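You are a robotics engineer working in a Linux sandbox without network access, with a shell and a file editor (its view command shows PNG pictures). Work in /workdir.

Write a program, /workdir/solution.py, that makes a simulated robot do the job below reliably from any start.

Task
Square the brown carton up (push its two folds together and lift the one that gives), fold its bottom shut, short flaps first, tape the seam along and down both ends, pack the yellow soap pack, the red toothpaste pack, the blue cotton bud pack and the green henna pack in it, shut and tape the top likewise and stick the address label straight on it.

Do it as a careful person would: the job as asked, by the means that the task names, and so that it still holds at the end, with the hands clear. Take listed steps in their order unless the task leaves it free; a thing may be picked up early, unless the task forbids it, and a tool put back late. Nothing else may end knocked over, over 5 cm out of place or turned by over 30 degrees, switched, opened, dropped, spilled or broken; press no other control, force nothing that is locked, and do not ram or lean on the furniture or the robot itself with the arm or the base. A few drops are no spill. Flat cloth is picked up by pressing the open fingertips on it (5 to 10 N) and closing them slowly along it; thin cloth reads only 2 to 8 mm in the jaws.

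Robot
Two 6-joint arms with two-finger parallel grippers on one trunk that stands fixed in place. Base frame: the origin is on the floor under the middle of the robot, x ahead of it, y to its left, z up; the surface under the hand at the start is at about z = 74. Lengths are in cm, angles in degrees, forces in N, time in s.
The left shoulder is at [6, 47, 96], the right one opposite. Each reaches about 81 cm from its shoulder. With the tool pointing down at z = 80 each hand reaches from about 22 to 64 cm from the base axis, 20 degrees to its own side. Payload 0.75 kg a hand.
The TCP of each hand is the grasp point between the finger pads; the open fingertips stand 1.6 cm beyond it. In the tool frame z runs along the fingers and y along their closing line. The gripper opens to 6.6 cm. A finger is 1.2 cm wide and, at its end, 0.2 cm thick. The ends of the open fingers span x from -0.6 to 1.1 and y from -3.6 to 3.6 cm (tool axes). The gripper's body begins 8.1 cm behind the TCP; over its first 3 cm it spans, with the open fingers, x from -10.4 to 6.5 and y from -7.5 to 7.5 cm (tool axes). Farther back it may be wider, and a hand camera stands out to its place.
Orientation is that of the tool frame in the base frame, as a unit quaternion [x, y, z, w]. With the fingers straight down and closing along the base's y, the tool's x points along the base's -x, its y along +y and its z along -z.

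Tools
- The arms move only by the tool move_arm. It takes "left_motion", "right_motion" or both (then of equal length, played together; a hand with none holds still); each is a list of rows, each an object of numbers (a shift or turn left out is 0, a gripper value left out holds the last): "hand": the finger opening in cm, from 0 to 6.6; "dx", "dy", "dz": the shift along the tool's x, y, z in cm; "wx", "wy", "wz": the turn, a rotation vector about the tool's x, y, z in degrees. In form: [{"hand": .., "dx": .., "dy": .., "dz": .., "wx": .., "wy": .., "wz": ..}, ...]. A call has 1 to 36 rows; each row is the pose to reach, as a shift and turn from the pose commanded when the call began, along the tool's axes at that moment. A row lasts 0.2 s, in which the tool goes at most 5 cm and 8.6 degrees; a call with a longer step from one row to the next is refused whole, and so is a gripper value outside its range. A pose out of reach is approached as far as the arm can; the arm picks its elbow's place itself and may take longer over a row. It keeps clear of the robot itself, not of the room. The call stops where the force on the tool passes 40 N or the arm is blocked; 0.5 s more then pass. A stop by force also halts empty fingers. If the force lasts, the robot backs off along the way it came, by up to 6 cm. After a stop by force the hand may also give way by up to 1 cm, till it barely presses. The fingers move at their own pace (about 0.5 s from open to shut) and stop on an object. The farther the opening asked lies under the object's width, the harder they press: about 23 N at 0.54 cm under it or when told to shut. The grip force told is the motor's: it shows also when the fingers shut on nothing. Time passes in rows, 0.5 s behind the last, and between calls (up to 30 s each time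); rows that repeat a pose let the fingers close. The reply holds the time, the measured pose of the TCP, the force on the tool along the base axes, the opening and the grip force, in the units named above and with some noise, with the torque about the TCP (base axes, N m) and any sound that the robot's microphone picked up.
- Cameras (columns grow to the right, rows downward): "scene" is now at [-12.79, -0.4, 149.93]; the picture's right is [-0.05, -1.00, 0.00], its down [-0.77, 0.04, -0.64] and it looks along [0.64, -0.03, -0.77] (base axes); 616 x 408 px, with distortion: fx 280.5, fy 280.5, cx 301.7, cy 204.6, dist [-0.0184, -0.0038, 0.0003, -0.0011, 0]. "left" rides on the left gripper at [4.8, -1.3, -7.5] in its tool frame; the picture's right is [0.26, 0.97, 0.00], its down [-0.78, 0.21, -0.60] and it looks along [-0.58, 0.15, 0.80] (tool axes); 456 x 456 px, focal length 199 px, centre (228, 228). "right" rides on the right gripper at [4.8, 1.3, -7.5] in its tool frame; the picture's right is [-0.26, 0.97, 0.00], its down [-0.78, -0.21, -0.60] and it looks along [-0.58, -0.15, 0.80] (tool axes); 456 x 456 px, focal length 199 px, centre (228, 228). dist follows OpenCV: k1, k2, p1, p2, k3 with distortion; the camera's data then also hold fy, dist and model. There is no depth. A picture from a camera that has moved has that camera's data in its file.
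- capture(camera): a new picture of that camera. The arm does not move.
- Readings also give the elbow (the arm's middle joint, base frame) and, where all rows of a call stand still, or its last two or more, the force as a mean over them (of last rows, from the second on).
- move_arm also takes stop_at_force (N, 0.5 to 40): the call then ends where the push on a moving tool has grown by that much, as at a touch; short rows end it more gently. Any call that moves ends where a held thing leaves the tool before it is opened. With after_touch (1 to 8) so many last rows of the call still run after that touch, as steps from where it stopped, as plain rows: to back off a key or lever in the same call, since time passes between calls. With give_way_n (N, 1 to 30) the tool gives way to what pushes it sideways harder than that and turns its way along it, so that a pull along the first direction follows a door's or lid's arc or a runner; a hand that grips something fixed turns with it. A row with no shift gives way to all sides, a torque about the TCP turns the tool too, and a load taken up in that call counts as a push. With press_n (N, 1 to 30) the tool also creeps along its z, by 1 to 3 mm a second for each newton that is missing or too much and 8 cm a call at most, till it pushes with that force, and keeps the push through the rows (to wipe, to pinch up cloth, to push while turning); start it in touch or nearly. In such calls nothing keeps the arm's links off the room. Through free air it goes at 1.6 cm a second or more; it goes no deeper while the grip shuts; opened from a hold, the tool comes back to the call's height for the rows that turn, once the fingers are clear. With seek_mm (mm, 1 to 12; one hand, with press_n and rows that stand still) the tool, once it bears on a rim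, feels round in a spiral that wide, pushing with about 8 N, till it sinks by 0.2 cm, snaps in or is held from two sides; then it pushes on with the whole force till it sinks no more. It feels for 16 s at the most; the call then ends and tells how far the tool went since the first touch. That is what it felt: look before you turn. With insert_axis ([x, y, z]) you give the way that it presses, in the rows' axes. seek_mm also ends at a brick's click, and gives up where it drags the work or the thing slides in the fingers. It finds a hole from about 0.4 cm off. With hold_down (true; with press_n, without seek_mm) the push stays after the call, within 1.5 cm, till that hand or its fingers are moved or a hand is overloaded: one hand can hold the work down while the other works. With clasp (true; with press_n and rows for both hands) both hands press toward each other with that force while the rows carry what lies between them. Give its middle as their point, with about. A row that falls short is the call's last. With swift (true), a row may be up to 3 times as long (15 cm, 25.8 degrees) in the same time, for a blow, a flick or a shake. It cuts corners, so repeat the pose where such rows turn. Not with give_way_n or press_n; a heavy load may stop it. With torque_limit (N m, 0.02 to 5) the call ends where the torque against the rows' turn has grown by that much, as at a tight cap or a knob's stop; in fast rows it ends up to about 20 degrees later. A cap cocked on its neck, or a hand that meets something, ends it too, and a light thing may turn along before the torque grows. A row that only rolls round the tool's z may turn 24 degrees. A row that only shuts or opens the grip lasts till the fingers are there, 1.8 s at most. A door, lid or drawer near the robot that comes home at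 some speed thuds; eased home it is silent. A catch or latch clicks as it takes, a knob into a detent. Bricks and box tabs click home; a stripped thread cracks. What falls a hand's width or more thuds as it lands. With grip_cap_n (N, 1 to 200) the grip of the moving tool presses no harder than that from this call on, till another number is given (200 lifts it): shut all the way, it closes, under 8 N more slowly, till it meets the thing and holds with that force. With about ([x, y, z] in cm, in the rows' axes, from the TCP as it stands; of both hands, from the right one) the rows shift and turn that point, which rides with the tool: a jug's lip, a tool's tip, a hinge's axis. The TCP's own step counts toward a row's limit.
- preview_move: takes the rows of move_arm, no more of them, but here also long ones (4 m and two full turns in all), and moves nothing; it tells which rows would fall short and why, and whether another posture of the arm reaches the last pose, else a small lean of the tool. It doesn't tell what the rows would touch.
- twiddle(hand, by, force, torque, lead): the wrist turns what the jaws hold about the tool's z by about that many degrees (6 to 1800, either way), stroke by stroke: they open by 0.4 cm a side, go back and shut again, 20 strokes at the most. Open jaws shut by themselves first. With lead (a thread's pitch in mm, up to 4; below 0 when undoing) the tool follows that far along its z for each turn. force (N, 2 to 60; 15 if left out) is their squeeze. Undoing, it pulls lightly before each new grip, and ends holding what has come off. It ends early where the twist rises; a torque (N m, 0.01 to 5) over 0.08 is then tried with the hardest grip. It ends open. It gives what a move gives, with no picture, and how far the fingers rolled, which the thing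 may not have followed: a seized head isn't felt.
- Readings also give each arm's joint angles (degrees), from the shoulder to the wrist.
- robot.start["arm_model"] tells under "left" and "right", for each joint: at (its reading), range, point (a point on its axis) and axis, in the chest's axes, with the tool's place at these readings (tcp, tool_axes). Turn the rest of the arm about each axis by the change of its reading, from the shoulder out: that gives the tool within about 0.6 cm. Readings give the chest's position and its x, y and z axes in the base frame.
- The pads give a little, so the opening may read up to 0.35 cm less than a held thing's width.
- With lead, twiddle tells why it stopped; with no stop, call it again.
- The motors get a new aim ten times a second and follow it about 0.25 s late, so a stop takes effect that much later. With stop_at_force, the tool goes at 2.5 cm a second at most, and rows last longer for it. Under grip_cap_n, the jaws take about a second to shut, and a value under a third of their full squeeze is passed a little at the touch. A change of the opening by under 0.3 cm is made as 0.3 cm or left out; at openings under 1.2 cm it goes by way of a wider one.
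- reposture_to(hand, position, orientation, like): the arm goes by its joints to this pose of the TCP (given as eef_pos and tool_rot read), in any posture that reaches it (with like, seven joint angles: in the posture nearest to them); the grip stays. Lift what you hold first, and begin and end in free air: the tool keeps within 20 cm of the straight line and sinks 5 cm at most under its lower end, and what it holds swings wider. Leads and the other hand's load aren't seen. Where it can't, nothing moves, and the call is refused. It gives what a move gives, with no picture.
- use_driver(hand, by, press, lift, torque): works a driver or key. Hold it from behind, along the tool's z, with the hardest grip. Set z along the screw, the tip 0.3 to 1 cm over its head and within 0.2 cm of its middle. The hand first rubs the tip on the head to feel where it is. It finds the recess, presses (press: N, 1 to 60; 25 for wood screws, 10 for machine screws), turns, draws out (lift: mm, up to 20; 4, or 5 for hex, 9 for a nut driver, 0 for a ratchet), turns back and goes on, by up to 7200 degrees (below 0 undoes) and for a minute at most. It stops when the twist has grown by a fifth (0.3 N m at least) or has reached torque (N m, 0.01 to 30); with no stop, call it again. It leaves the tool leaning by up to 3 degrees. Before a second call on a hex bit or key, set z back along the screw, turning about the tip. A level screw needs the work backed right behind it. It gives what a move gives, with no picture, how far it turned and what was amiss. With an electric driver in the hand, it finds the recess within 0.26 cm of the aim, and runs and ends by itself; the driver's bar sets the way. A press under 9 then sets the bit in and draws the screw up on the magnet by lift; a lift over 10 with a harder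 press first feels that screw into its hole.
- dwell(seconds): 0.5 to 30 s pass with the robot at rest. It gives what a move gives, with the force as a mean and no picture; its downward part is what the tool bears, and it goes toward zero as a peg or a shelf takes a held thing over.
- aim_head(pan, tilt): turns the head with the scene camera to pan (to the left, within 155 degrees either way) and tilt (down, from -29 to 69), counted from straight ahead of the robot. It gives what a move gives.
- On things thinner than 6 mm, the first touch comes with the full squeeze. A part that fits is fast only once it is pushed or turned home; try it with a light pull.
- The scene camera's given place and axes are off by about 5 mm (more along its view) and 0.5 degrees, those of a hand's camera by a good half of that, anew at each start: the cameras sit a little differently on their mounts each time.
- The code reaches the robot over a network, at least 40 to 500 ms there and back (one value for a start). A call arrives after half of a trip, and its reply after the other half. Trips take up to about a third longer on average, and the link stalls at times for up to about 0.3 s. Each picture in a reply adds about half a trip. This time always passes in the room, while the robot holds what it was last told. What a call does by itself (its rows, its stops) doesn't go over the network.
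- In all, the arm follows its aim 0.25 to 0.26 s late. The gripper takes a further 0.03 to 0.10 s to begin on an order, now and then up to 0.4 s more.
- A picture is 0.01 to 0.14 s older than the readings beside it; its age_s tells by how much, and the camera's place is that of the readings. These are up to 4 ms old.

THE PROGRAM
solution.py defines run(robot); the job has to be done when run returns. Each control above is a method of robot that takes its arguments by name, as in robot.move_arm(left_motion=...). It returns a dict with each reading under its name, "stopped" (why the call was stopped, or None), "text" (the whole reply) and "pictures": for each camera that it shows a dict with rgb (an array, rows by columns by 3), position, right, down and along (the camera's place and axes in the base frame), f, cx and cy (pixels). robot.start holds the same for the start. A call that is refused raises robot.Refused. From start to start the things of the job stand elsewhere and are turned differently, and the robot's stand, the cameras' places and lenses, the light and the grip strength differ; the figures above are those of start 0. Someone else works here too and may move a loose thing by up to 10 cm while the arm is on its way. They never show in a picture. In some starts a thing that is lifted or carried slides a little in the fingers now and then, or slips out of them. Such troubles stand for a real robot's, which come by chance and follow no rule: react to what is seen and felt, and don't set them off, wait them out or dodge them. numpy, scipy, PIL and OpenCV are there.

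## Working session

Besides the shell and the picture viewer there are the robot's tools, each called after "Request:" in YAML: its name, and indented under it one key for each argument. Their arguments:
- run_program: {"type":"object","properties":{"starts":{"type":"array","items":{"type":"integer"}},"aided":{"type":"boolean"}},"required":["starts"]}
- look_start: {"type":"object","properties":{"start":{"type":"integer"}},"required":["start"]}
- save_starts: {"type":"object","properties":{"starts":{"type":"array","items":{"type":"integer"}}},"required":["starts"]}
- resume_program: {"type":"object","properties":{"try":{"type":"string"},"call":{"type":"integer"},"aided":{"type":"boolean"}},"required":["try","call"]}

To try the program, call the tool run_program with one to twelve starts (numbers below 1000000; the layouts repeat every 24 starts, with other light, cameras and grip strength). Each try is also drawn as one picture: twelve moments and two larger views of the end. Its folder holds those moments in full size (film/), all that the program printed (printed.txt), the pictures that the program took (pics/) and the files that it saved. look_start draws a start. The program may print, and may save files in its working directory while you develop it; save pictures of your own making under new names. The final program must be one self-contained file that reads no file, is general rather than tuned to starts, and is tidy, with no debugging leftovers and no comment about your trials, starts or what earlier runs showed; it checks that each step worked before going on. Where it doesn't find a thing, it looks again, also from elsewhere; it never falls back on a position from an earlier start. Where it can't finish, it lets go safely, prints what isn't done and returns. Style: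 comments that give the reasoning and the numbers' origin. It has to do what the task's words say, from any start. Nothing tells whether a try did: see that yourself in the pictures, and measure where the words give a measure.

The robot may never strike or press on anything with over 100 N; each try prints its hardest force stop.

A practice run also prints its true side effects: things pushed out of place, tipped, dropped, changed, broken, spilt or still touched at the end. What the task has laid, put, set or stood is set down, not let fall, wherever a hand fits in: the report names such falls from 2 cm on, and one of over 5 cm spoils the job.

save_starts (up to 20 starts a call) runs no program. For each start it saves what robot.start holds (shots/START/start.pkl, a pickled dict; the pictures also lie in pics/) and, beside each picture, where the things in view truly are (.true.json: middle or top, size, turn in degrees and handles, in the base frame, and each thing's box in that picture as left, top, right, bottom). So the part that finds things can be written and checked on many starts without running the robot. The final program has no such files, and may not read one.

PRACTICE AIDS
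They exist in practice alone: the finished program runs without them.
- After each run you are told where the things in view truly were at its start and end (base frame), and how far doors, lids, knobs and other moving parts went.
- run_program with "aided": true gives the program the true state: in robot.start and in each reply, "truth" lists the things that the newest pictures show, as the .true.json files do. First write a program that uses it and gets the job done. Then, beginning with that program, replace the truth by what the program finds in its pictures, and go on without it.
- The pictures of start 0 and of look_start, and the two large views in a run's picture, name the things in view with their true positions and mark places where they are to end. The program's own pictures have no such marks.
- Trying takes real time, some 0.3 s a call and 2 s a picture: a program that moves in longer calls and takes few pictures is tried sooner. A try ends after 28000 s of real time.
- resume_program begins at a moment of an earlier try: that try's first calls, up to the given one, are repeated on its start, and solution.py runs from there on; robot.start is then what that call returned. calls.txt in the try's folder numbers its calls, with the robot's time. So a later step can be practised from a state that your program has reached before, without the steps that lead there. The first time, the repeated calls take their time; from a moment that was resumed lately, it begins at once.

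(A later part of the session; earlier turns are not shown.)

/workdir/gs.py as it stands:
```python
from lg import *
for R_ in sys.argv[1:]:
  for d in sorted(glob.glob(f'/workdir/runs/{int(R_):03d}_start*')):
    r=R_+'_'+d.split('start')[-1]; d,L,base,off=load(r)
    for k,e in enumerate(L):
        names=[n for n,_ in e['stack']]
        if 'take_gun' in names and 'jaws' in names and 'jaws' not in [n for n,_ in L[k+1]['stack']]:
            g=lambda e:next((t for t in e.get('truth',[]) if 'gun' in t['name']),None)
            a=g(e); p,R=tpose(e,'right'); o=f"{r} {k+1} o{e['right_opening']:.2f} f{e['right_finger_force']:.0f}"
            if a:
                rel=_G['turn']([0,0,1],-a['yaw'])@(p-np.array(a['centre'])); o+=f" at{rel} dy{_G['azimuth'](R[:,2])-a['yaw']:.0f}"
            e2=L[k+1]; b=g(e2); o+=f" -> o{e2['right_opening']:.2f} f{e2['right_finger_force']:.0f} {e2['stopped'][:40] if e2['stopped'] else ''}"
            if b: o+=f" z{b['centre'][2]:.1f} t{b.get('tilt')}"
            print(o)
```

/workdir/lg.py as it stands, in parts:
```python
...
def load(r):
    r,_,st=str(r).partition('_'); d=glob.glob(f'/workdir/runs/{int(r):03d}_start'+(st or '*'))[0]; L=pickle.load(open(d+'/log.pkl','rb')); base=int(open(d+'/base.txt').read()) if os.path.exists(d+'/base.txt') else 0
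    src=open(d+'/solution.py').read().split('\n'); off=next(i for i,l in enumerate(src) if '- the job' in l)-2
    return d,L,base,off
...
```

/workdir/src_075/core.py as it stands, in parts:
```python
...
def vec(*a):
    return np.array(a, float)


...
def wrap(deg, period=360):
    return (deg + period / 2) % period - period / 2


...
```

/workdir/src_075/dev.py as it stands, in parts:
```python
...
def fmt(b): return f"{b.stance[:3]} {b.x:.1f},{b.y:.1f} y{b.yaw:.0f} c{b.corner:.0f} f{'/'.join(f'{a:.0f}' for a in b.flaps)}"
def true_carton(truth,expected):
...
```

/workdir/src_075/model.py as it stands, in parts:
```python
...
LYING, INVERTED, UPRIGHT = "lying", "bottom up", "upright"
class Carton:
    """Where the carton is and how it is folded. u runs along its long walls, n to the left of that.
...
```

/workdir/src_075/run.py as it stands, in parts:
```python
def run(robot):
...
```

```bash
cd /workdir && sed -i 's/^from lg import \*/from lg import *\nfrom lg import _G/' gs.py && python3 -W ignore gs.py 74
```

```text
74_13 145 o2.21 f22 at[-4.6 -1.8 -0.4] dy-3 -> o2.19 f22  z80.5 t11
74_13 370 o2.19 f22 at[-4.3 -1.9 -0.2] dy-0 -> o2.19 f22  z80.4 t11
74_18 144 o2.18 f29 at[-2.4 -1.5  0.1] dy2 -> o2.16 f30  z80.6 t3
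74_18 362 o2.16 f29 at[-2.8 -1.5 -0.1] dy1 -> o2.16 f29  z80.3 t2
74_25 144 o2.18 f22 at[-3.1 -1.4 -0.2] dy2 -> o2.18 f21  z80.2 t11
74_25 354 o2.18 f22 at[-3.1 -1.4 -0.2] dy2 -> o2.18 f22  z80.2 t10
74_26 144 o2.18 f28 at[-3.5 -1.7  0. ] dy1 -> o2.18 f28  z81.0 t1
74_26 350 o2.18 f28 at[-3.8 -1.6 -0.2] dy2 -> o2.18 f28  z80.8 t2
74_27 146 o2.17 f24 at[-3.5 -1.3 -0.3] dy1 -> o2.17 f24  z80.5 t2
74_27 462 o2.18 f23 at[-3.1 -1.3  0. ] dy2 -> o2.17 f23  z80.1 t6
74_28 143 o2.18 f31 at[-4.2 -1.9 -0.2] dy1 -> o2.18 f30  z80.5 t2
74_28 354 o2.18 f31 at[-4.2 -1.9 -0.3] dy0 -> o2.18 f31  z80.5 t2
74_30 143 o2.18 f34 at[-3.9 -1.8 -0.3] dy1 -> o0.00 f26 stopped in row 3 (right hand): the held  z77.7 t0
74_30 165 o2.18 f34 at[-3.8 -1.8 -0.1] dy2 -> o2.18 f33  z80.9 t3
74_30 389 o2.18 f33 at[-4.1 -1.8 -0.3] dy2 -> o2.18 f33  z80.8 t2
74_31 144 o2.18 f22 at[-4.5 -1.6 -0.5] dy1 -> o2.18 f22  z80.4 t11
74_31 372 o2.18 f22 at[-3.9 -1.6 -0.1] dy3 -> o2.18 f22  z80.3 t10
74_32 143 o2.17 f33 at[-4.1 -1.8 -0.2] dy1 -> o2.17 f33  z80.9 t2
74_32 368 o2.17 f33 at[-4.  -1.8 -0.3] dy1 -> o2.17 f34  z80.8 t2
74_32 419 o2.18 f33 at[-4.  -1.8 -0.2] dy2 -> o2.17 f34  z80.8 t2
74_32 471 o2.17 f33 at[-4.1 -1.9 -0.3] dy1 -> o2.17 f33  z80.8 t2
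74_35 142 o2.20 f33 at[-4.3 -1.9 -0.3] dy2 -> o2.17 f33  z81.1 t4
74_39 143 o2.16 f33 at[-3.5 -1.6  0.2] dy2 -> o2.16 f32  z80.9 t2
74_39 363 o2.18 f33 at[-3.8 -1.6 -0.3] dy1 -> o2.18 f33  z80.9 t2
74_39 415 o2.18 f33 at[-3.7 -1.6 -0.4] dy1 -> o2.18 f33  z80.9 t3
74_39 467 o2.16 f33 at[-3.7 -1.7 -0.1] dy2 -> o0.00 f26 stopped in row 3 (right hand): the held  z77.7 t0
74_40 147 o2.18 f32 at[-4.5 -2.2 -0.2] dy-0 -> o2.18 f32  z80.5 t2
74_40 355 o2.18 f32 at[-4.6 -2.2 -0.3] dy0 -> o2.18 f32  z80.5 t2
```

```bash
cd /workdir && cat > lb.py <<'E'
#!/usr/bin/env python3
"""lb.py RUN : where the label truly ended"""
from ev import *
from lg import load,tpose
for R_ in sys.argv[1:]:
  for d in sorted(glob.glob(f'/workdir/runs/{int(R_):03d}_start*')):
    r=R_+'_'+d.split('start')[-1]; d,L,base,off=load(r); e=L[-1]
    box=true_carton(e['truth'],Carton(UPRIGHT,39,0,0)); t=next((t for t in e['truth'] if t['name']=='address label'),None)
    if t and box:
        dd=vec(*t['centre'])-box.top
        if abs(dd[2])<3: print(r,f"{dd@box.u:.1f} {dd@box.n:.1f} {dd[2]:.1f} yaw {wrap(t['yaw']+90-box.yaw,180):.1f} tilt {t.get('tilt')} size {t.get('size')}",fmt(box),[(t['name'],t['centre']) for t in e['truth'] if 'gun' in t['name']])
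E
python3 -W ignore lb.py 74 73; python3 - <<'E'
import json,glob
for f in glob.glob('/workdir/shots/0/pics/*scene*.true.json'):
    d=json.load(open(f)); print({k:(v if not isinstance(v,list) else [x.get('name') if isinstance(x,dict) else x for x in v]) for k,v in d.items()})
E
```

```text
74_13 0.2 -3.3 -0.2 yaw -1.1 tilt 0 size [7.6, 11.4, 0.0] upr 42.5,-7.8 y1 c90 f90/103/0/90 [('red tape gun', [42.3, -34.1, 77.7])]
74_18 0.2 -2.7 -0.2 yaw 1.2 tilt 0 size [7.6, 11.4, 0.0] upr 41.3,-8.3 y-3 c92 f90/101/90/90 [('red tape gun', [50.7, -31.7, 77.7])]
74_25 0.1 -3.4 -0.2 yaw -0.1 tilt 0 size [7.6, 11.4, 0.0] upr 42.1,-8.0 y-1 c90 f90/104/90/90 [('red tape gun', [52.4, -34.0, 77.7])]
74_26 0.4 -3.2 -0.2 yaw 0.6 tilt 0 size [7.6, 11.4, 0.0] upr 42.3,-8.5 y0 c90 f90/100/90/90 [('red tape gun', [44.6, -34.1, 77.7])]
74_27 0.2 -4.0 -0.2 yaw 1.4 tilt 0 size [7.6, 11.4, 0.0] upr 42.5,-8.5 y-2 c90 f90/104/90/90 [('red tape gun', [52.7, -34.0, 77.7])]
74_28 1.0 -3.1 -0.2 yaw 0.5 tilt 0 size [7.6, 11.4, 0.0] upr 42.3,-7.8 y-1 c91 f90/103/90/90 [('red tape gun', [51.1, -32.3, 77.7])]
74_30 0.4 -3.5 -0.2 yaw -0.6 tilt 0 size [7.6, 11.4, 0.0] upr 42.4,-7.5 y-1 c90 f90/99/90/90 [('red tape gun', [43.7, -32.5, 77.7])]
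74_31 1.4 -3.9 -0.2 yaw -0.7 tilt 0 size [7.6, 11.4, 0.0] upr 42.3,-7.9 y-0 c90 f90/105/0/90 [('red tape gun', [45.1, -34.2, 77.7])]
74_32 25.8 -25.9 -1.9 yaw 32.8 tilt 0 size [7.6, 11.4, 0.0] upr 38.7,-12.7 y-33 c91 f0/104/0/90 [('red tape gun', [44.4, -34.5, 77.7])]
74_35 13.2 -37.5 -1.9 yaw 10.4 tilt 0 size [7.6, 11.4, 0.0] upr 39.6,-7.6 y-12 c90 f0/102/0/6 [('red tape gun', [42.0, -32.5, 77.7])]
74_39 26.5 -25.7 -1.9 yaw 27.1 tilt 0 size [7.6, 11.4, 0.0] upr 38.4,-12.8 y-32 c91 f0/104/90/90 [('red tape gun', [44.2, -34.9, 77.7])]
74_40 0.8 -4.0 -0.2 yaw -0.2 tilt 0 size [7.6, 11.4, 0.0] upr 42.8,-7.4 y1 c92 f90/104/90/90 [('red tape gun', [55.0, -35.4, 77.7])]
73_0 -0.4 -2.9 -0.2 yaw 0.9 tilt 0 size [7.6, 11.4, 0.0] upr 41.9,-7.4 y0 c90 f90/104/0/90 [('red tape gun', [40.6, -33.2, 77.7])]
73_10 0.1 -3.2 -0.2 yaw -1.6 tilt 0 size [7.6, 11.4, 0.0] upr 42.4,-8.0 y1 c90 f90/104/90/90 [('red tape gun', [50.5, -30.7, 77.7])]
73_11 0.1 -3.1 -0.2 yaw -1.4 tilt 0 size [7.6, 11.4, 0.0] upr 43.2,-8.2 y0 c90 f90/104/0/90 [('red tape gun', [41.5, -33.0, 77.7])]
73_12 0.1 -2.6 -0.2 yaw 0.3 tilt 0 size [7.6, 11.4, 0.0] upr 42.8,-8.4 y-0 c90 f90/104/90/90 [('red tape gun', [42.8, -37.8, 77.7])]
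73_14 0.7 -3.2 -0.2 yaw 0.7 tilt 0 size [7.6, 11.4, 0.0] upr 42.0,-7.5 y-1 c92 f90/104/90/90 [('red tape gun', [49.5, -33.8, 77.7])]
73_17 -0.1 -3.4 -0.2 yaw -0.6 tilt 0 size [7.6, 11.4, 0.0] upr 43.0,-7.6 y-0 c90 f90/104/0/90 [('red tape gun', [42.3, -31.6, 77.7])]
73_18 32.7 -18.7 -1.9 yaw 38.7 tilt 0 size [7.6, 11.4, 0.0] upr 37.3,-12.6 y-32 c91 f90/104/90/90 [('red tape gun', [25.8, -18.9, 109.4])]
73_19 1.1 -3.3 -0.2 yaw 1.0 tilt 0 size [7.6, 11.4, 0.0] upr 41.6,-8.0 y0 c93 f90/104/90/90 [('red tape gun', [49.9, -33.8, 77.7])]
{'time_s': 0.0, 'things': ['brown carton', 'yellow soap pack', 'brown carton inside', 'red toothpaste pack', 'blue cotton bud pack', 'green henna pack', 'address label', 'beige parts board', 'brown carton back bottom flap', 'brown carton left wall', 'brown carton front bottom flap', 'brown carton left bottom flap', 'brown carton left top flap', 'brown carton back wall', 'brown carton front top flap', 'brown carton back top flap']}
```

View /workdir/start0/pics/000_scene.png

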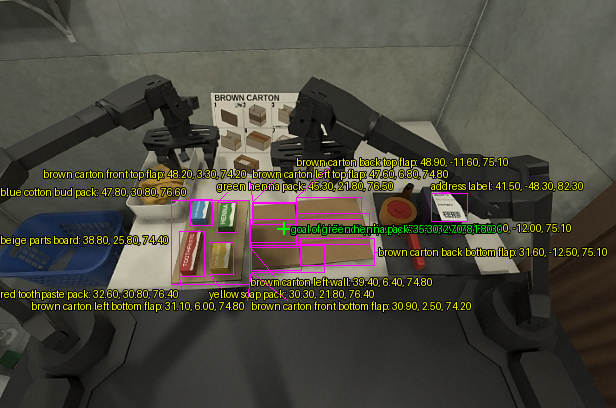

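```bash
cd /workdir && ./mk.sh see && tail -5 solution.py && (timeout 500 python3 -W ignore dry2.py 11 2>&1 | tail -12 | cut -c1-200); cat > fin.sh <<'E'
#!/bin/bash
cd /workdir; cat src/head.py src/core.py src/model.py src/eyes.py src/job.py src/run.py > solution.py; python3 -m py_compile solution.py
E
chmod +x fin.sh
```

```text
    except Trouble as t: print('FAILED',str(t)[:200])
    except Exception as t:
        import traceback; print(''.join(traceback.format_tb(t.__traceback__)[-2:]),repr(t)[:300])
    finally:
        if not FAKE: pickle.dump(L.log,open('log.pkl','wb'))
folding the long flaps: a pack is in the far flap's way
   fold_top_short_flaps:489T r CARTON=2.2
folding the long flaps: a pack is in the far flap's way
taping: folding the long flaps did not work
folding the long flaps: a pack is in the far flap's way
   fold_top_short_flaps:489T r CARTON=2.2
folding the long flaps: a pack is in the far flap's way
   fold_top_short_flaps:489T r CARTON=2.2
folding the long flaps: a pack is in the far flap's way
taping: folding the long flaps did not work
FAILED taping did not work
time 955.1999999999995
```

```bash
cd /workdir && grep -n "opening\|hand" dry2.py | head -20
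```

```text
5:from dry import hand_points
44:        s.boxes=dict(table=(vec(0,0,64),(200,200,10),I),platform=(vec(0,0,73),(17,60,10),I),roll=(GUN[0]+R@vec(3.6,1,0),(5,5,2.9),R),handle=(GUN[0]+R@vec(-9,-1.8,0),(6.5,1.2,1.5),R),feeder=(vec(*lab['centre'])+R@vec(3,0,-4),(5.5,5,4),R))
49:            r[k+'_eef_pos']=list(p); r[k+'_tool_rot']=list(Rot.from_matrix(R).as_quat()); r[k+'_joint angles']=list(np.insert(s.q[k],2,0)); r[k+'_opening']=max(s.g[k],s.width if k=='left' else 2.1)
54:    def reposture_to(s,hand,position,orientation,like):
55:        q=np.delete(np.array(like),2); print(f'      repost {hand} dq={np.round(q-s.q[hand])} {s.at()[0]}')
56:        s.cmd[hand]=(np.array(position),Rot.from_quat(orientation).as_matrix()); s.q[hand]=q; s.t+=3; return s.reply()
68:            HP=lambda: np.r_[hand_points(s.g[k]),s.carry if k=='right' and s.carry is not None else np.zeros((0,3))]
74:                pp,RR=p,R; s.g[k]=r.get('hand',s.g[k])
82:                    if nm in('roll','handle') and s.carry is not None: continue
```

Request:
run_program:
  starts: [35,27,39,32,29,33,34,36,37,38,41,43]
  aided: true

```text
start 35: the program ran to its end; ended at 1065 s after 442 calls; force stops 0; side effects: none; picture: runs/076_start35/film.png
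truly, at the start (base frame, cm): yellow soap pack middle [31.5, 25.5, 76.4], turned -1.0 degrees; brown carton inside top [32.8, 5.5, 81.8], turned -87.0 degrees; red toothpaste pack middle [34.0, 34.4, 76.4], turned -1.0 degrees; blue cotton bud pack middle [49.2, 34.1, 76.6], turned -1.0 degrees; green henna pack middle [46.5, 25.2, 76.5], turned -1.0 degrees; address label middle [44.4, -47.0, 82.3], turned -92.0 degrees; brown carton back wall middle [37.8, -9.3, 75.1], turned to 178.0 degrees (shut 90.0, open 0.0); brown carton back bottom flap middle [29.2, -9.7, 75.1], turned to 0.0 degrees (shut 90.0, open 0.0); brown carton back top flap middle [46.4, -8.8, 75.1], turned to 0.0 degrees (shut 90.0, open 0.0); brown carton front bottom flap middle [28.4, 5.3, 74.2], turned to 0.0 degrees (shut 90.0, open 0.0); brown carton left wall middle [36.9, 9.2, 74.8], turned to 2.0 degrees (shut 90.0, open 0.0); brown carton left bottom flap middle [28.6, 8.8, 74.8], turned to 0.0 degrees (shut 90.0, open 0.0); brown carton front top flap middle [45.7, 6.1, 74.2], turned to 0.0 degrees (shut 90.0, open 0.0); brown carton left top flap middle [45.1, 9.6, 74.8], turned to 0.0 degrees (shut 90.0, open 0.0); beige parts board middle [40.1, 29.3, 74.4], turned -91.0 degrees; red tape gun middle [41.5, -33.0, 77.7], turned -2.0 degrees
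truly, at the end (base frame, cm): brown carton middle [42.7, -15.4, 79.0], turned 179.0 degrees; yellow soap pack middle [40.7, -4.4, 76.2], turned -4.0 degrees; red toothpaste pack middle [40.6, -11.1, 76.3], turned -1.0 degrees; blue cotton bud pack middle [41.3, -4.1, 79.6], turned -2.0 degrees; green henna pack middle [40.3, -11.2, 79.6], turned -3.0 degrees; address label middle [43.4, -11.3, 84.0], turned -91.0 degrees; label feeder middle [47.1, -47.1, 78.5], turned -92.0 degrees; red tape gun middle [43.0, -32.5, 77.7], turned -2.0 degrees; black parts board middle [41.2, -39.8, 74.4], turned -92.0 degrees; brown carton front top flap middle [42.7, -11.6, 83.8], turned to 90.3 degrees (shut 90.0, open 0.0); yellow t-shirt middle [61.9, 51.2, 77.4], its own corners (two of the hem, then the upper outer ends) [[57.9, 49.0, 74.5], [61.6, 48.8, 74.6], [68.2, 43.3, 74.5], [61.7, 57.3, 77.8]], the middle of its top edge [66.5, 53.5, 74.6], 19% lying open; beige parts board middle [40.1, 29.3, 74.4], turned -91.0 degrees; white wash tub middle [61.8, 50.0, 78.0], turned -90.0 degrees; brown carton right top flap middle [35.2, -7.5, 83.4], turned to 90.0 degrees (shut 90.0, open 0.0); brown carton left top flap middle [50.0, -8.0, 82.5], turned to 104.6 degrees (shut 90.0, open 0.0); brown carton front bottom flap middle [42.7, -11.6, 74.2], turned to 90.0 degrees (shut 90.0, open 0.0)
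truly, parts that move: brown carton back wall turns from 90 (shut) to 0 (open) degrees: 178 at the start, 45 to 178 on the way, 92.2 at the end; brown carton back bottom flap turns from 90 (shut) to 0 (open) degrees: 0 at the start, 0 to 90.8 on the way, 90 at the end; brown carton back top flap turns from 90 (shut) to 0 (open) degrees: 0 at the start, -104.6 to 90.4 on the way, 90.2 at the end; brown carton front bottom flap turns from 90 (shut) to 0 (open) degrees: 0 at the start, 0 to 90.7 on the way, 90 at the end; brown carton left wall turns from 90 (shut) to 0 (open) degrees: 2 at the start, 2 to 135 on the way, 87.8 at the end; brown carton left bottom flap turns from 90 (shut) to 0 (open) degrees: 0 at the start, 0 to 170.6 on the way, 89.7 at the end; brown carton front top flap turns from 90 (shut) to 0 (open) degrees: 0 at the start, -98 to 90.7 on the way, 90.3 at the end; brown carton left top flap turns from 90 (shut) to 0 (open) degrees: 0 at the start, 0 to 172 on the way, 104.6 at the end
#0@0 cal 0.85 #1@44 #2@95 #3@110 #4@122 tail ###########.. 1 #5@178 #6@194 #7@306 tail #######...... 1 #8@403    upr 41.9,-7.7 y-1 c94 f90/90/90/90 TRUE upr 42.5,-7.7 y-1 c90 f90/105/90/90 t0
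label [ 0.8 -3.8 -0.2]
DONE

start 27: the program ran to its end; ended at 953 s after 438 calls; force stops 0; side effects: none; picture: runs/076_start27/film.png
truly, at the start (base frame, cm): brown carton middle [43.7, 5.0, 74.2], turned -81.0 degrees; yellow soap pack middle [43.1, 26.2, 76.4], turned 0.0 degrees; brown carton inside top [39.6, 4.3, 81.8], turned -81.0 degrees; red toothpaste pack middle [45.4, 35.1, 76.4], turned 0.0 degrees; blue cotton bud pack middle [60.6, 35.1, 76.6], turned 0.0 degrees; green henna pack middle [58.1, 26.1, 76.5], turned 0.0 degrees; address label middle [55.0, -48.0, 82.3], turned -93.0 degrees; brown carton back bottom flap middle [37.6, -11.2, 75.1], turned to 0.0 degrees (shut 90.0, open 0.0); brown carton front bottom flap middle [35.2, 3.6, 74.2], turned to 0.0 degrees (shut 90.0, open 0.0); brown carton back wall middle [46.1, -9.8, 75.1], turned to 178.0 degrees (shut 90.0, open 0.0); brown carton left bottom flap middle [35.0, 7.2, 74.8], turned to 0.0 degrees (shut 90.0, open 0.0); brown carton left wall middle [43.1, 8.5, 74.8], turned to 2.0 degrees (shut 90.0, open 0.0); beige parts board middle [51.6, 30.1, 74.4], turned -90.0 degrees; brown carton back top flap middle [54.6, -8.4, 75.1], turned to 0.0 degrees (shut 90.0, open 0.0); brown carton front top flap middle [52.2, 6.4, 74.2], turned to 0.0 degrees (shut 90.0, open 0.0); brown carton left top flap middle [51.3, 9.8, 74.8], turned to 0.0 degrees (shut 90.0, open 0.0)
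truly, at the end (base frame, cm): brown carton middle [42.4, -16.0, 79.0], turned 179.0 degrees; yellow soap pack middle [40.1, -4.6, 76.2], turned -5.0 degrees; brown carton inside top [42.5, -8.3, 74.8], turned 179.0 degrees; red toothpaste pack middle [40.1, -12.2, 76.3], turned 0.0 degrees; blue cotton bud pack middle [40.2, -3.4, 79.6], turned -2.0 degrees; green henna pack middle [39.9, -12.0, 79.6], turned -3.0 degrees; address label middle [42.3, -12.1, 84.0], turned -91.0 degrees; red tape gun middle [52.8, -34.2, 77.7], turned -3.0 degrees; black parts board middle [51.8, -40.8, 74.4], turned -93.0 degrees; label feeder middle [57.6, -48.1, 78.5], turned -93.0 degrees; brown carton front top flap middle [42.5, -12.2, 83.8], turned to 90.3 degrees (shut 90.0, open 0.0); beige parts board middle [51.6, 30.1, 74.4], turned -90.0 degrees; brown carton right top flap middle [34.9, -8.1, 83.4], turned to 90.0 degrees (shut 90.0, open 0.0); brown carton left top flap middle [49.8, -8.5, 82.5], turned to 104.2 degrees (shut 90.0, open 0.0); brown carton front bottom flap middle [42.5, -12.2, 74.2], turned to 90.0 degrees (shut 90.0, open 0.0); brown carton back top flap middle [42.1, -4.4, 83.8], turned to 90.1 degrees (shut 90.0, open 0.0)
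truly, parts that move: brown carton back bottom flap turns from 90 (shut) to 0 (open) degrees: 0 at the start, 0 to 90.9 on the way, 90 at the end; brown carton front bottom flap turns from 90 (shut) to 0 (open) degrees: 0 at the start, 0 to 90.8 on the way, 90 at the end; brown carton back wall turns from 90 (shut) to 0 (open) degrees: 178 at the start, 45 to 178 on the way, 91.9 at the end; brown carton left bottom flap turns from 90 (shut) to 0 (open) degrees: 0 at the start, 0 to 172 on the way, 89.7 at the end; brown carton left wall turns from 90 (shut) to 0 (open) degrees: 2 at the start, 2 to 135 on the way, 88.1 at the end; brown carton back top flap turns from 90 (shut) to 0 (open) degrees: 0 at the start, -105.1 to 90.6 on the way, 90.1 at the end; brown carton front top flap turns from 90 (shut) to 0 (open) degrees: 0 at the start, -97.4 to 91.3 on the way, 90.3 at the end; brown carton left top flap turns from 90 (shut) to 0 (open) degrees: 0 at the start, 0 to 172 on the way, 104.2 at the end
#0@0 cal 0.86 #1@44 #2@93 #3@108 #4@125 tail ############. 1 #5@183 #6@199 #7@305 tail ############# 1 #8@402 label [ 0.1 -4.   0.1]
DONE

start 39: the program ran to its end; ended at 933 s after 448 calls; force stops 0; side effects: none; picture: runs/076_start39/film.png
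truly, at the start (base frame, cm): yellow soap pack middle [35.3, 21.8, 76.4], turned 0.0 degrees; brown carton inside top [37.3, 1.6, 81.8], turned -99.0 degrees; red toothpaste pack middle [37.6, 30.8, 76.4], turned 0.0 degrees; blue cotton bud pack middle [52.8, 30.8, 76.6], turned 0.0 degrees; green henna pack middle [50.3, 21.8, 76.5], turned 0.0 degrees; address label middle [47.2, -48.6, 82.3], turned -95.0 degrees; brown carton back bottom flap middle [30.6, -12.5, 75.1], turned to 0.0 degrees (shut 90.0, open 0.0); brown carton back wall middle [39.2, -13.8, 75.1], turned to 178.0 degrees (shut 90.0, open 0.0); brown carton back top flap middle [47.7, -15.1, 75.1], turned to 0.0 degrees (shut 90.0, open 0.0); brown carton front bottom flap middle [32.9, 2.3, 74.2], turned to 0.0 degrees (shut 90.0, open 0.0); brown carton left bottom flap middle [33.8, 5.7, 74.8], turned to 0.0 degrees (shut 90.0, open 0.0); beige parts board middle [43.8, 25.8, 74.4], turned -90.0 degrees; brown carton left wall middle [41.9, 4.5, 74.8], turned to 2.0 degrees (shut 90.0, open 0.0); brown carton front top flap middle [50.0, -0.3, 74.2], turned to 0.0 degrees (shut 90.0, open 0.0); brown carton left top flap middle [50.1, 3.3, 74.8], turned to 0.0 degrees (shut 90.0, open 0.0); red tape gun middle [44.8, -34.5, 77.7], turned -5.0 degrees
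truly, at the end (base frame, cm): brown carton middle [42.3, -16.0, 79.0], turned 179.0 degrees; yellow soap pack middle [40.6, -4.7, 76.2], turned -6.0 degrees; red toothpaste pack middle [40.1, -11.9, 76.3], turned -1.0 degrees; blue cotton bud pack middle [40.6, -3.5, 79.6], turned -3.0 degrees; green henna pack middle [39.8, -11.8, 79.6], turned -2.0 degrees; address label middle [42.0, -11.7, 84.0], turned -92.0 degrees; red tape gun middle [45.3, -34.2, 77.7], turned -3.0 degrees; label feeder middle [49.8, -48.8, 78.5], turned -95.0 degrees; black parts board middle [44.3, -41.3, 74.4], turned -95.0 degrees; brown carton front top flap middle [42.4, -12.1, 83.8], turned to 90.3 degrees (shut 90.0, open 0.0); brown carton right top flap middle [35.0, -8.0, 83.4], turned to 90.0 degrees (shut 90.0, open 0.0); brown carton left top flap middle [49.8, -8.5, 82.5], turned to 103.3 degrees (shut 90.0, open 0.0); beige parts board middle [43.8, 25.8, 74.4], turned -90.0 degrees; brown carton front bottom flap middle [42.4, -12.1, 74.2], turned to 90.0 degrees (shut 90.0, open 0.0); yellow t-shirt middle [66.9, 46.2, 77.4], its own corners (two of the hem, then the upper outer ends) [[62.9, 44.1, 74.5], [66.6, 43.9, 74.6], [73.2, 38.3, 74.5], [66.7, 52.4, 77.9]], the middle of its top edge [71.5, 48.6, 74.6], 19% lying open; brown carton back top flap middle [42.3, -4.4, 83.8], turned to 90.2 degrees (shut 90.0, open 0.0)
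truly, parts that move: brown carton back bottom flap turns from 90 (shut) to 0 (open) degrees: 0 at the start, 0 to 91.4 on the way, 90 at the end; brown carton back wall turns from 90 (shut) to 0 (open) degrees: 178 at the start, 45 to 178 on the way, 90.9 at the end; brown carton back top flap turns from 90 (shut) to 0 (open) degrees: 0 at the start, -103.9 to 90.9 on the way, 90.2 at the end; brown carton front bottom flap turns from 90 (shut) to 0 (open) degrees: 0 at the start, 0 to 91.1 on the way, 90 at the end; brown carton left bottom flap turns from 90 (shut) to 0 (open) degrees: 0 at the start, 0 to 172 on the way, 89.7 at the end; brown carton left wall turns from 90 (shut) to 0 (open) degrees: 2 at the start, 2 to 135 on the way, 89.1 at the end; brown carton front top flap turns from 90 (shut) to 0 (open) degrees: 0 at the start, -99.1 to 91.4 on the way, 90.3 at the end; brown carton left top flap turns from 90 (shut) to 0 (open) degrees: 0 at the start, 0 to 172 on the way, 103.3 at the end
#0@0 cal 0.82 #1@44 #2@93 #3@108 #4@120 tail ###########.. 1 #5@176 #6@192 #7@302 tail #####........ 1 #8@409 label [-0.5 -3.7 -0.9]
DONE

start 32: the program ran to its end; ended at 903 s after 432 calls; force stops 0; side effects: none; picture: runs/076_start32/film.png
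truly, at the start (base frame, cm): brown carton middle [46.0, 2.0, 74.2], turned -93.0 degrees; yellow soap pack middle [35.3, 21.8, 76.4], turned 0.0 degrees; brown carton inside top [41.8, 2.2, 81.8], turned -93.0 degrees; red toothpaste pack middle [37.6, 30.8, 76.4], turned 0.0 degrees; blue cotton bud pack middle [52.8, 30.8, 76.6], turned 0.0 degrees; green henna pack middle [50.3, 21.8, 76.5], turned 0.0 degrees; address label middle [46.4, -48.4, 82.3], turned -90.0 degrees; beige parts board middle [43.8, 25.8, 74.4], turned -90.0 degrees; brown carton back bottom flap middle [36.7, -12.6, 75.1], turned to 0.0 degrees (shut 90.0, open 0.0); brown carton front bottom flap middle [37.4, 2.4, 74.2], turned to 0.0 degrees (shut 90.0, open 0.0); brown carton left bottom flap middle [37.9, 5.9, 74.8], turned to 0.0 degrees (shut 90.0, open 0.0); brown carton left wall middle [46.1, 5.5, 74.8], turned to 2.0 degrees (shut 90.0, open 0.0); brown carton back wall middle [45.3, -13.0, 75.1], turned to 178.0 degrees (shut 90.0, open 0.0); yellow t-shirt middle [66.9, 46.2, 77.4], its own corners (two of the hem, then the upper outer ends) [[62.9, 44.0, 74.5], [66.6, 43.8, 74.6], [73.2, 38.3, 74.5], [66.7, 52.3, 77.8]], the middle of its top edge [71.5, 48.5, 74.6], 19% lying open; white wash tub middle [66.8, 45.0, 78.0], turned -90.0 degrees; brown carton left top flap middle [54.4, 5.1, 74.8], turned to 0.0 degrees (shut 90.0, open 0.0)
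truly, at the end (base frame, cm): brown carton middle [42.6, -15.7, 79.0], turned 179.0 degrees; yellow soap pack middle [41.1, -4.8, 76.2], turned -3.0 degrees; brown carton inside top [42.8, -8.0, 74.8], turned 179.0 degrees; red toothpaste pack middle [40.5, -11.5, 76.3], turned -2.0 degrees; blue cotton bud pack middle [41.3, -4.7, 79.6], turned -8.0 degrees; green henna pack middle [39.6, -11.5, 79.6], turned -3.0 degrees; address label middle [43.1, -11.3, 84.0], turned -90.0 degrees; red tape gun middle [43.5, -34.4, 77.7], turned 0.0 degrees; label feeder middle [49.0, -48.4, 78.5], turned -90.0 degrees; black parts board middle [42.8, -41.4, 74.4], turned -90.0 degrees; brown carton front top flap middle [42.7, -11.9, 83.8], turned to 90.3 degrees (shut 90.0, open 0.0); brown carton right top flap middle [35.2, -7.8, 83.4], turned to 90.0 degrees (shut 90.0, open 0.0); beige parts board middle [43.8, 25.8, 74.4], turned -90.0 degrees; brown carton left top flap middle [50.0, -8.3, 82.5], turned to 104.1 degrees (shut 90.0, open 0.0); brown carton front bottom flap middle [42.7, -11.9, 74.2], turned to 90.0 degrees (shut 90.0, open 0.0); yellow t-shirt middle [66.9, 46.2, 77.4], its own corners (two of the hem, then the upper outer ends) [[62.9, 44.0, 74.5], [66.6, 43.8, 74.6], [73.2, 38.3, 74.5], [66.7, 52.3, 77.8]], the middle of its top edge [71.5, 48.5, 74.6], 19% lying open
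truly, parts that move: brown carton back bottom flap turns from 90 (shut) to 0 (open) degrees: 0 at the start, 0 to 90.8 on the way, 90 at the end; brown carton front bottom flap turns from 90 (shut) to 0 (open) degrees: 0 at the start, 0 to 90.7 on the way, 90 at the end; brown carton left bottom flap turns from 90 (shut) to 0 (open) degrees: 0 at the start, 0 to 172 on the way, 89.7 at the end; brown carton left wall turns from 90 (shut) to 0 (open) degrees: 2 at the start, 2 to 135 on the way, 87.9 at the end; brown carton back wall turns from 90 (shut) to 0 (open) degrees: 178 at the start, 45 to 178 on the way, 92.1 at the end; brown carton left top flap turns from 90 (shut) to 0 (open) degrees: 0 at the start, 0 to 172 on the way, 104.1 at the end; brown carton front top flap turns from 90 (shut) to 0 (open) degrees: 0 at the start, -96 to 91.1 on the way, 90.3 at the end; brown carton back top flap turns from 90 (shut) to 0 (open) degrees: 0 at the start, -102.5 to 90.5 on the way, 90.1 at the end
#0@0 cal 0.84 #1@44 #2@95 #3@110 #4@122 tail ###########.. 1 #5@178    upr 38.1,-3.2 y-19 c94 f0/0/0/0 TRUE upr 38.3,-3.4 y-19 c90 f0/0/0/-1 t0
#6@194 #7@297 tail ######....... 1 #8@393 label [ 0.6 -3.7  0.4]
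DONE

start 29: the program ran to its end; ended at 920 s after 437 calls; force stops 0; side effects: none; picture: runs/076_start29/film.png
truly, at the start (base frame, cm): brown carton middle [45.8, 5.7, 74.2], turned -76.0 degrees; yellow soap pack middle [42.7, 26.1, 76.4], turned 0.0 degrees; brown carton inside top [41.8, 4.7, 81.8], turned -76.0 degrees; red toothpaste pack middle [45.1, 35.1, 76.4], turned 0.0 degrees; blue cotton bud pack middle [60.3, 35.0, 76.6], turned 0.0 degrees; green henna pack middle [57.7, 26.0, 76.5], turned 0.0 degrees; address label middle [55.3, -46.7, 82.3], turned -85.0 degrees; brown carton back bottom flap middle [41.1, -11.0, 75.1], turned to 0.0 degrees (shut 90.0, open 0.0); brown carton front bottom flap middle [37.5, 3.6, 74.2], turned to 0.0 degrees (shut 90.0, open 0.0); brown carton back wall middle [49.5, -8.9, 75.1], turned to 178.0 degrees (shut 90.0, open 0.0); brown carton left bottom flap middle [37.0, 7.1, 74.8], turned to 0.0 degrees (shut 90.0, open 0.0); brown carton left wall middle [45.0, 9.1, 74.8], turned to 2.0 degrees (shut 90.0, open 0.0); beige parts board middle [51.3, 30.0, 74.4], turned -90.0 degrees; brown carton left top flap middle [53.0, 11.1, 74.8], turned to 0.0 degrees (shut 90.0, open 0.0); brown carton back top flap middle [57.8, -6.8, 75.1], turned to 0.0 degrees (shut 90.0, open 0.0); brown carton front top flap middle [54.2, 7.8, 74.2], turned to 0.0 degrees (shut 90.0, open 0.0)
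truly, at the end (base frame, cm): brown carton middle [42.7, -15.1, 79.0], turned 179.0 degrees; yellow soap pack middle [40.8, -3.7, 76.2], turned -8.0 degrees; red toothpaste pack middle [39.5, -10.6, 76.3], turned -2.0 degrees; blue cotton bud pack middle [40.8, -2.6, 79.6], turned -2.0 degrees; green henna pack middle [40.6, -10.8, 79.5], turned 0.0 degrees; address label middle [43.7, -10.9, 84.0], turned -90.0 degrees; red tape gun middle [50.7, -32.7, 77.7], turned 6.0 degrees; black parts board middle [51.2, -40.1, 74.4], turned -85.0 degrees; label feeder middle [57.9, -46.5, 78.5], turned -85.0 degrees; brown carton front top flap middle [42.8, -11.3, 83.8], turned to 90.3 degrees (shut 90.0, open 0.0); brown carton right top flap middle [35.3, -7.3, 83.4], turned to 90.0 degrees (shut 90.0, open 0.0); brown carton left top flap middle [50.1, -7.6, 82.8], turned to 99.6 degrees (shut 90.0, open 0.0); beige parts board middle [51.3, 30.0, 74.4], turned -90.0 degrees; brown carton front bottom flap middle [42.8, -11.3, 74.2], turned to 90.0 degrees (shut 90.0, open 0.0); brown carton back top flap middle [42.7, -3.6, 83.8], turned to 90.2 degrees (shut 90.0, open 0.0); brown carton right wall middle [31.5, -7.3, 79.0], turned to 89.0 degrees (shut 90.0, open 0.0)
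truly, parts that move: brown carton back bottom flap turns from 90 (shut) to 0 (open) degrees: 0 at the start, 0 to 91.4 on the way, 90 at the end; brown carton front bottom flap turns from 90 (shut) to 0 (open) degrees: 0 at the start, 0 to 91.1 on the way, 90 at the end; brown carton back wall turns from 90 (shut) to 0 (open) degrees: 178 at the start, 45 to 178 on the way, 91 at the end; brown carton left bottom flap turns from 90 (shut) to 0 (open) degrees: 0 at the start, 0 to 172 on the way, 96.3 at the end; brown carton left wall turns from 90 (shut) to 0 (open) degrees: 2 at the start, 2 to 135 on the way, 89 at the end; brown carton left top flap turns from 90 (shut) to 0 (open) degrees: 0 at the start, 0 to 166.4 on the way, 99.6 at the end; brown carton back top flap turns from 90 (shut) to 0 (open) degrees: 0 at the start, -104.2 to 90.7 on the way, 90.2 at the end; brown carton front top flap turns from 90 (shut) to 0 (open) degrees: 0 at the start, -97.9 to 91.4 on the way, 90.3 at the end
#0@0 cal 0.88 #1@44 #2@93 #3@108 #4@122 tail ############# 1 #5@181 #6@197 #7@301 tail ############# 1 #8@398 label [ 1.1 -3.8 -0. ]
DONE

start 33: the program ran to its end; ended at 966 s after 445 calls; force stops 0; side effects: none; picture: runs/076_start33/film.png
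truly, at the start (base frame, cm): brown carton middle [44.8, 6.8, 74.2], turned -91.0 degrees; yellow soap pack middle [40.3, 26.8, 76.4], turned 0.0 degrees; brown carton inside top [40.6, 6.9, 81.8], turned -91.0 degrees; red toothpaste pack middle [42.6, 35.8, 76.4], turned 0.0 degrees; blue cotton bud pack middle [57.8, 35.8, 76.6], turned 0.0 degrees; green henna pack middle [55.3, 26.8, 76.5], turned 0.0 degrees; address label middle [52.7, -47.1, 82.3], turned -99.0 degrees; brown carton back bottom flap middle [35.8, -7.9, 75.1], turned to 0.0 degrees (shut 90.0, open 0.0); brown carton back wall middle [44.4, -8.2, 75.1], turned to 178.0 degrees (shut 90.0, open 0.0); beige parts board middle [48.8, 30.8, 74.4], turned -90.0 degrees; brown carton front bottom flap middle [36.1, 7.0, 74.2], turned to 0.0 degrees (shut 90.0, open 0.0); brown carton left bottom flap middle [36.6, 10.5, 74.8], turned to 0.0 degrees (shut 90.0, open 0.0); brown carton left wall middle [44.9, 10.3, 74.8], turned to 2.0 degrees (shut 90.0, open 0.0); brown carton back top flap middle [53.0, -8.4, 75.1], turned to 0.0 degrees (shut 90.0, open 0.0); brown carton front top flap middle [53.4, 6.6, 74.2], turned to 0.0 degrees (shut 90.0, open 0.0); brown carton left top flap middle [53.1, 10.1, 74.8], turned to 0.0 degrees (shut 90.0, open 0.0)
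truly, at the end (base frame, cm): brown carton middle [42.3, -15.7, 79.0], turned 180.0 degrees; yellow soap pack middle [40.3, -4.5, 76.2], turned -1.0 degrees; red toothpaste pack middle [39.6, -11.5, 76.3], turned -1.0 degrees; blue cotton bud pack middle [40.2, -4.5, 79.6], turned -1.0 degrees; green henna pack middle [40.1, -11.6, 79.6], turned -1.0 degrees; address label middle [42.2, -11.5, 84.0], turned -90.0 degrees; red tape gun middle [52.3, -32.5, 77.7], turned -10.0 degrees; black parts board middle [50.4, -39.7, 74.4], turned -99.0 degrees; label feeder middle [55.3, -47.6, 78.5], turned -99.0 degrees; brown carton front top flap middle [42.3, -11.9, 83.8], turned to 90.3 degrees (shut 90.0, open 0.0); beige parts board middle [48.8, 30.8, 74.4], turned -90.0 degrees; brown carton right top flap middle [34.6, -7.8, 83.4], turned to 90.0 degrees (shut 90.0, open 0.0); brown carton left top flap middle [49.5, -8.2, 82.5], turned to 104.1 degrees (shut 90.0, open 0.0); brown carton front bottom flap middle [42.3, -11.9, 74.2], turned to 90.0 degrees (shut 90.0, open 0.0); brown carton back top flap middle [41.7, -4.2, 83.8], turned to 90.2 degrees (shut 90.0, open 0.0); brown carton right wall middle [30.8, -8.0, 79.0], turned to 87.4 degrees (shut 90.0, open 0.0)
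truly, parts that move: brown carton back bottom flap turns from 90 (shut) to 0 (open) degrees: 0 at the start, 0 to 90.8 on the way, 90 at the end; brown carton back wall turns from 90 (shut) to 0 (open) degrees: 178 at the start, 45 to 178 on the way, 92.6 at the end; brown carton front bottom flap turns from 90 (shut) to 0 (open) degrees: 0 at the start, 0 to 90.7 on the way, 90 at the end; brown carton left bottom flap turns from 90 (shut) to 0 (open) degrees: 0 at the start, 0 to 172 on the way, 89.7 at the end; brown carton left wall turns from 90 (shut) to 0 (open) degrees: 2 at the start, 2 to 135 on the way, 87.4 at the end; brown carton back top flap turns from 90 (shut) to 0 (open) degrees: 0 at the start, -102.7 to 90.5 on the way, 90.2 at the end; brown carton front top flap turns from 90 (shut) to 0 (open) degrees: 0 at the start, -100.9 to 90.9 on the way, 90.3 at the end; brown carton left top flap turns from 90 (shut) to 0 (open) degrees: 0 at the start, 0 to 172 on the way, 104.1 at the end
#0@0 cal 0.89 #1@44 #2@95 #3@110 #4@122 tail ############. 1 #5@180 #6@196 #7@311 tail ############# 1 #8@406    upr 42.3,-7.9 y-0 c94 f90/90/90/90 TRUE upr 41.9,-7.9 y1 c90 f90/104/90/90 t0
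label [ 0.2 -3.9  0.5]
DONE

start 34: the program ran to its end; ended at 961 s after 440 calls; force stops 0; side effects: none; picture: runs/076_start34/film.png
truly, at the start (base frame, cm): brown carton middle [43.6, 6.1, 74.2], turned -76.0 degrees; yellow soap pack middle [40.3, 26.8, 76.4], turned 0.0 degrees; brown carton inside top [39.5, 5.0, 81.8], turned -76.0 degrees; red toothpaste pack middle [42.6, 35.8, 76.4], turned 0.0 degrees; blue cotton bud pack middle [57.8, 35.8, 76.6], turned 0.0 degrees; green henna pack middle [55.3, 26.8, 76.5], turned 0.0 degrees; address label middle [53.3, -45.7, 82.3], turned -92.0 degrees; beige parts board middle [48.8, 30.8, 74.4], turned -90.0 degrees; brown carton back bottom flap middle [39.0, -10.6, 75.1], turned to 0.0 degrees (shut 90.0, open 0.0); brown carton front bottom flap middle [35.3, 3.9, 74.2], turned to 0.0 degrees (shut 90.0, open 0.0); brown carton left bottom flap middle [34.8, 7.4, 74.8], turned to 0.0 degrees (shut 90.0, open 0.0); brown carton left top flap middle [50.7, 11.5, 74.8], turned to 0.0 degrees (shut 90.0, open 0.0); brown carton back wall middle [47.4, -8.4, 75.1], turned to 178.0 degrees (shut 90.0, open 0.0); brown carton left wall middle [42.7, 9.5, 74.8], turned to 2.0 degrees (shut 90.0, open 0.0); brown carton front top flap middle [52.0, 8.2, 74.2], turned to 0.0 degrees (shut 90.0, open 0.0); yellow t-shirt middle [71.9, 51.2, 77.4], its own corners (two of the hem, then the upper outer ends) [[67.9, 49.0, 74.5], [71.6, 48.8, 74.6], [78.2, 43.3, 74.5], [71.7, 57.3, 77.8]], the middle of its top edge [76.5, 53.5, 74.6], 19% lying open
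truly, at the end (base frame, cm): brown carton middle [42.5, -16.0, 79.0], turned 180.0 degrees; yellow soap pack middle [40.4, -4.6, 76.2], turned -3.0 degrees; brown carton inside top [42.6, -8.3, 74.8], turned 180.0 degrees; red toothpaste pack middle [40.3, -12.0, 76.3], turned 0.0 degrees; blue cotton bud pack middle [40.7, -3.4, 79.6], turned -3.0 degrees; green henna pack middle [40.0, -11.6, 79.6], turned -2.0 degrees; address label middle [42.3, -11.5, 84.0], turned -90.0 degrees; red tape gun middle [51.1, -31.8, 77.7], turned -3.0 degrees; black parts board middle [50.1, -38.6, 74.4], turned -92.0 degrees; label feeder middle [55.9, -45.8, 78.5], turned -92.0 degrees; brown carton front top flap middle [42.6, -12.1, 83.8], turned to 90.3 degrees (shut 90.0, open 0.0); beige parts board middle [48.8, 30.8, 74.4], turned -90.0 degrees; brown carton right top flap middle [34.9, -8.1, 83.4], turned to 90.0 degrees (shut 90.0, open 0.0); brown carton left top flap middle [49.7, -8.4, 82.8], turned to 99.6 degrees (shut 90.0, open 0.0); brown carton front bottom flap middle [42.6, -12.1, 74.2], turned to 90.0 degrees (shut 90.0, open 0.0); brown carton back top flap middle [42.1, -4.4, 83.8], turned to 90.1 degrees (shut 90.0, open 0.0)
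truly, parts that move: brown carton back bottom flap turns from 90 (shut) to 0 (open) degrees: 0 at the start, 0 to 90.9 on the way, 90 at the end; brown carton front bottom flap turns from 90 (shut) to 0 (open) degrees: 0 at the start, 0 to 90.9 on the way, 90 at the end; brown carton left bottom flap turns from 90 (shut) to 0 (open) degrees: 0 at the start, 0 to 172 on the way, 89.7 at the end; brown carton left top flap turns from 90 (shut) to 0 (open) degrees: 0 at the start, 0 to 167.1 on the way, 99.6 at the end; brown carton back wall turns from 90 (shut) to 0 (open) degrees: 178 at the start, 45 to 178 on the way, 92.1 at the end; brown carton left wall turns from 90 (shut) to 0 (open) degrees: 2 at the start, 2 to 135 on the way, 87.9 at the end; brown carton front top flap turns from 90 (shut) to 0 (open) degrees: 0 at the start, -97.8 to 90.8 on the way, 90.3 at the end; brown carton back top flap turns from 90 (shut) to 0 (open) degrees: 0 at the start, -101.1 to 90.5 on the way, 90.1 at the end
#0@0 cal 0.90 #1@44 #2@95 #3@110 #4@122 tail ############. 1 #5@180 #6@196 #7@301 tail ############# 1 #8@401    upr 42.3,-7.9 y1 c92 f70/72/100/97 TRUE upr 42.4,-8.3 y0 c90 f90/100/90/90 t0
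label [ 0.  -3.5 -0.2]
DONE

start 36: the program ran to its end; ended at 968 s after 446 calls; force stops 0; side effects: none; picture: runs/076_start36/film.png
truly, at the start (base frame, cm): brown carton middle [38.3, 0.5, 74.2], turned -63.0 degrees; yellow soap pack middle [35.3, 21.8, 76.4], turned 0.0 degrees; brown carton inside top [34.6, -1.4, 81.8], turned -63.0 degrees; red toothpaste pack middle [37.6, 30.8, 76.4], turned 0.0 degrees; blue cotton bud pack middle [52.8, 30.8, 76.6], turned 0.0 degrees; green henna pack middle [50.3, 21.8, 76.5], turned 0.0 degrees; address label middle [47.4, -50.4, 82.3], turned -86.0 degrees; brown carton left bottom flap middle [29.4, 0.0, 74.8], turned to 0.0 degrees (shut 90.0, open 0.0); brown carton front bottom flap middle [30.6, -3.4, 74.2], turned to 0.0 degrees (shut 90.0, open 0.0); brown carton left wall middle [36.8, 3.6, 74.8], turned to 2.0 degrees (shut 90.0, open 0.0); brown carton back bottom flap middle [37.3, -16.8, 75.1], turned to 0.0 degrees (shut 90.0, open 0.0); beige parts board middle [43.8, 25.8, 74.4], turned -90.0 degrees; brown carton left top flap middle [44.2, 7.3, 74.8], turned to 0.0 degrees (shut 90.0, open 0.0); brown carton back wall middle [45.0, -12.9, 75.1], turned to 178.0 degrees (shut 90.0, open 0.0); brown carton front top flap middle [46.1, 4.4, 74.2], turned to 0.0 degrees (shut 90.0, open 0.0); brown carton back top flap middle [52.8, -9.0, 75.1], turned to 0.0 degrees (shut 90.0, open 0.0)
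truly, at the end (base frame, cm): brown carton middle [42.7, -15.9, 79.0], turned 179.0 degrees; yellow soap pack middle [41.3, -4.7, 76.2], turned -5.0 degrees; red toothpaste pack middle [41.0, -11.5, 76.3], turned -3.0 degrees; blue cotton bud pack middle [41.1, -4.4, 79.6], turned -6.0 degrees; green henna pack middle [40.6, -11.5, 79.6], turned -4.0 degrees; address label middle [42.6, -11.2, 84.0], turned -91.0 degrees; red tape gun middle [43.5, -37.5, 77.7], turned 4.0 degrees; label feeder middle [50.0, -50.3, 78.5], turned -86.0 degrees; black parts board middle [43.4, -43.7, 74.4], turned -86.0 degrees; brown carton front top flap middle [42.7, -12.1, 83.8], turned to 90.3 degrees (shut 90.0, open 0.0); brown carton right top flap middle [35.3, -8.0, 83.4], turned to 90.0 degrees (shut 90.0, open 0.0); beige parts board middle [43.8, 25.8, 74.4], turned -90.0 degrees; brown carton left top flap middle [50.1, -8.4, 82.5], turned to 104.2 degrees (shut 90.0, open 0.0); brown carton front bottom flap middle [42.7, -12.1, 74.2], turned to 90.0 degrees (shut 90.0, open 0.0); yellow t-shirt middle [66.9, 46.2, 77.4], its own corners (two of the hem, then the upper outer ends) [[62.9, 44.0, 74.5], [66.6, 43.8, 74.6], [73.2, 38.3, 74.5], [66.7, 52.3, 77.8]], the middle of its top edge [71.5, 48.5, 74.6], 19% lying open; brown carton back top flap middle [42.6, -4.3, 83.8], turned to 90.1 degrees (shut 90.0, open 0.0)
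truly, parts that move: brown carton left bottom flap turns from 90 (shut) to 0 (open) degrees: 0 at the start, 0 to 172 on the way, 89.7 at the end; brown carton front bottom flap turns from 90 (shut) to 0 (open) degrees: 0 at the start, 0 to 91 on the way, 90 at the end; brown carton left wall turns from 90 (shut) to 0 (open) degrees: 2 at the start, 2 to 135 on the way, 88.8 at the end; brown carton back bottom flap turns from 90 (shut) to 0 (open) degrees: 0 at the start, 0 to 91.3 on the way, 90 at the end; brown carton left top flap turns from 90 (shut) to 0 (open) degrees: 0 at the start, 0 to 172 on the way, 104.2 at the end; brown carton back wall turns from 90 (shut) to 0 (open) degrees: 178 at the start, 45 to 178 on the way, 91.2 at the end; brown carton front top flap turns from 90 (shut) to 0 (open) degrees: 0 at the start, -99.2 to 91.5 on the way, 90.3 at the end; brown carton back top flap turns from 90 (shut) to 0 (open) degrees: 0 at the start, -105.7 to 90.9 on the way, 90.1 at the end
#0@0 cal 0.86 #1@44 #2@94 #3@109 #4@130 tail ###########.. 1 #5@189 #6@205 #7@306 tail ##........... 1 #8@407    upr 42.1,-7.9 y-1 c92 f107/72/115/92 TRUE upr 42.7,-8.2 y-1 c90 f90/104/90/90 t0
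label [-0.  -3.1  1.3]
DONE

start 37: the program ran to its end; ended at 985 s after 436 calls; force stops 0; side effects: none; picture: runs/076_start37/film.png
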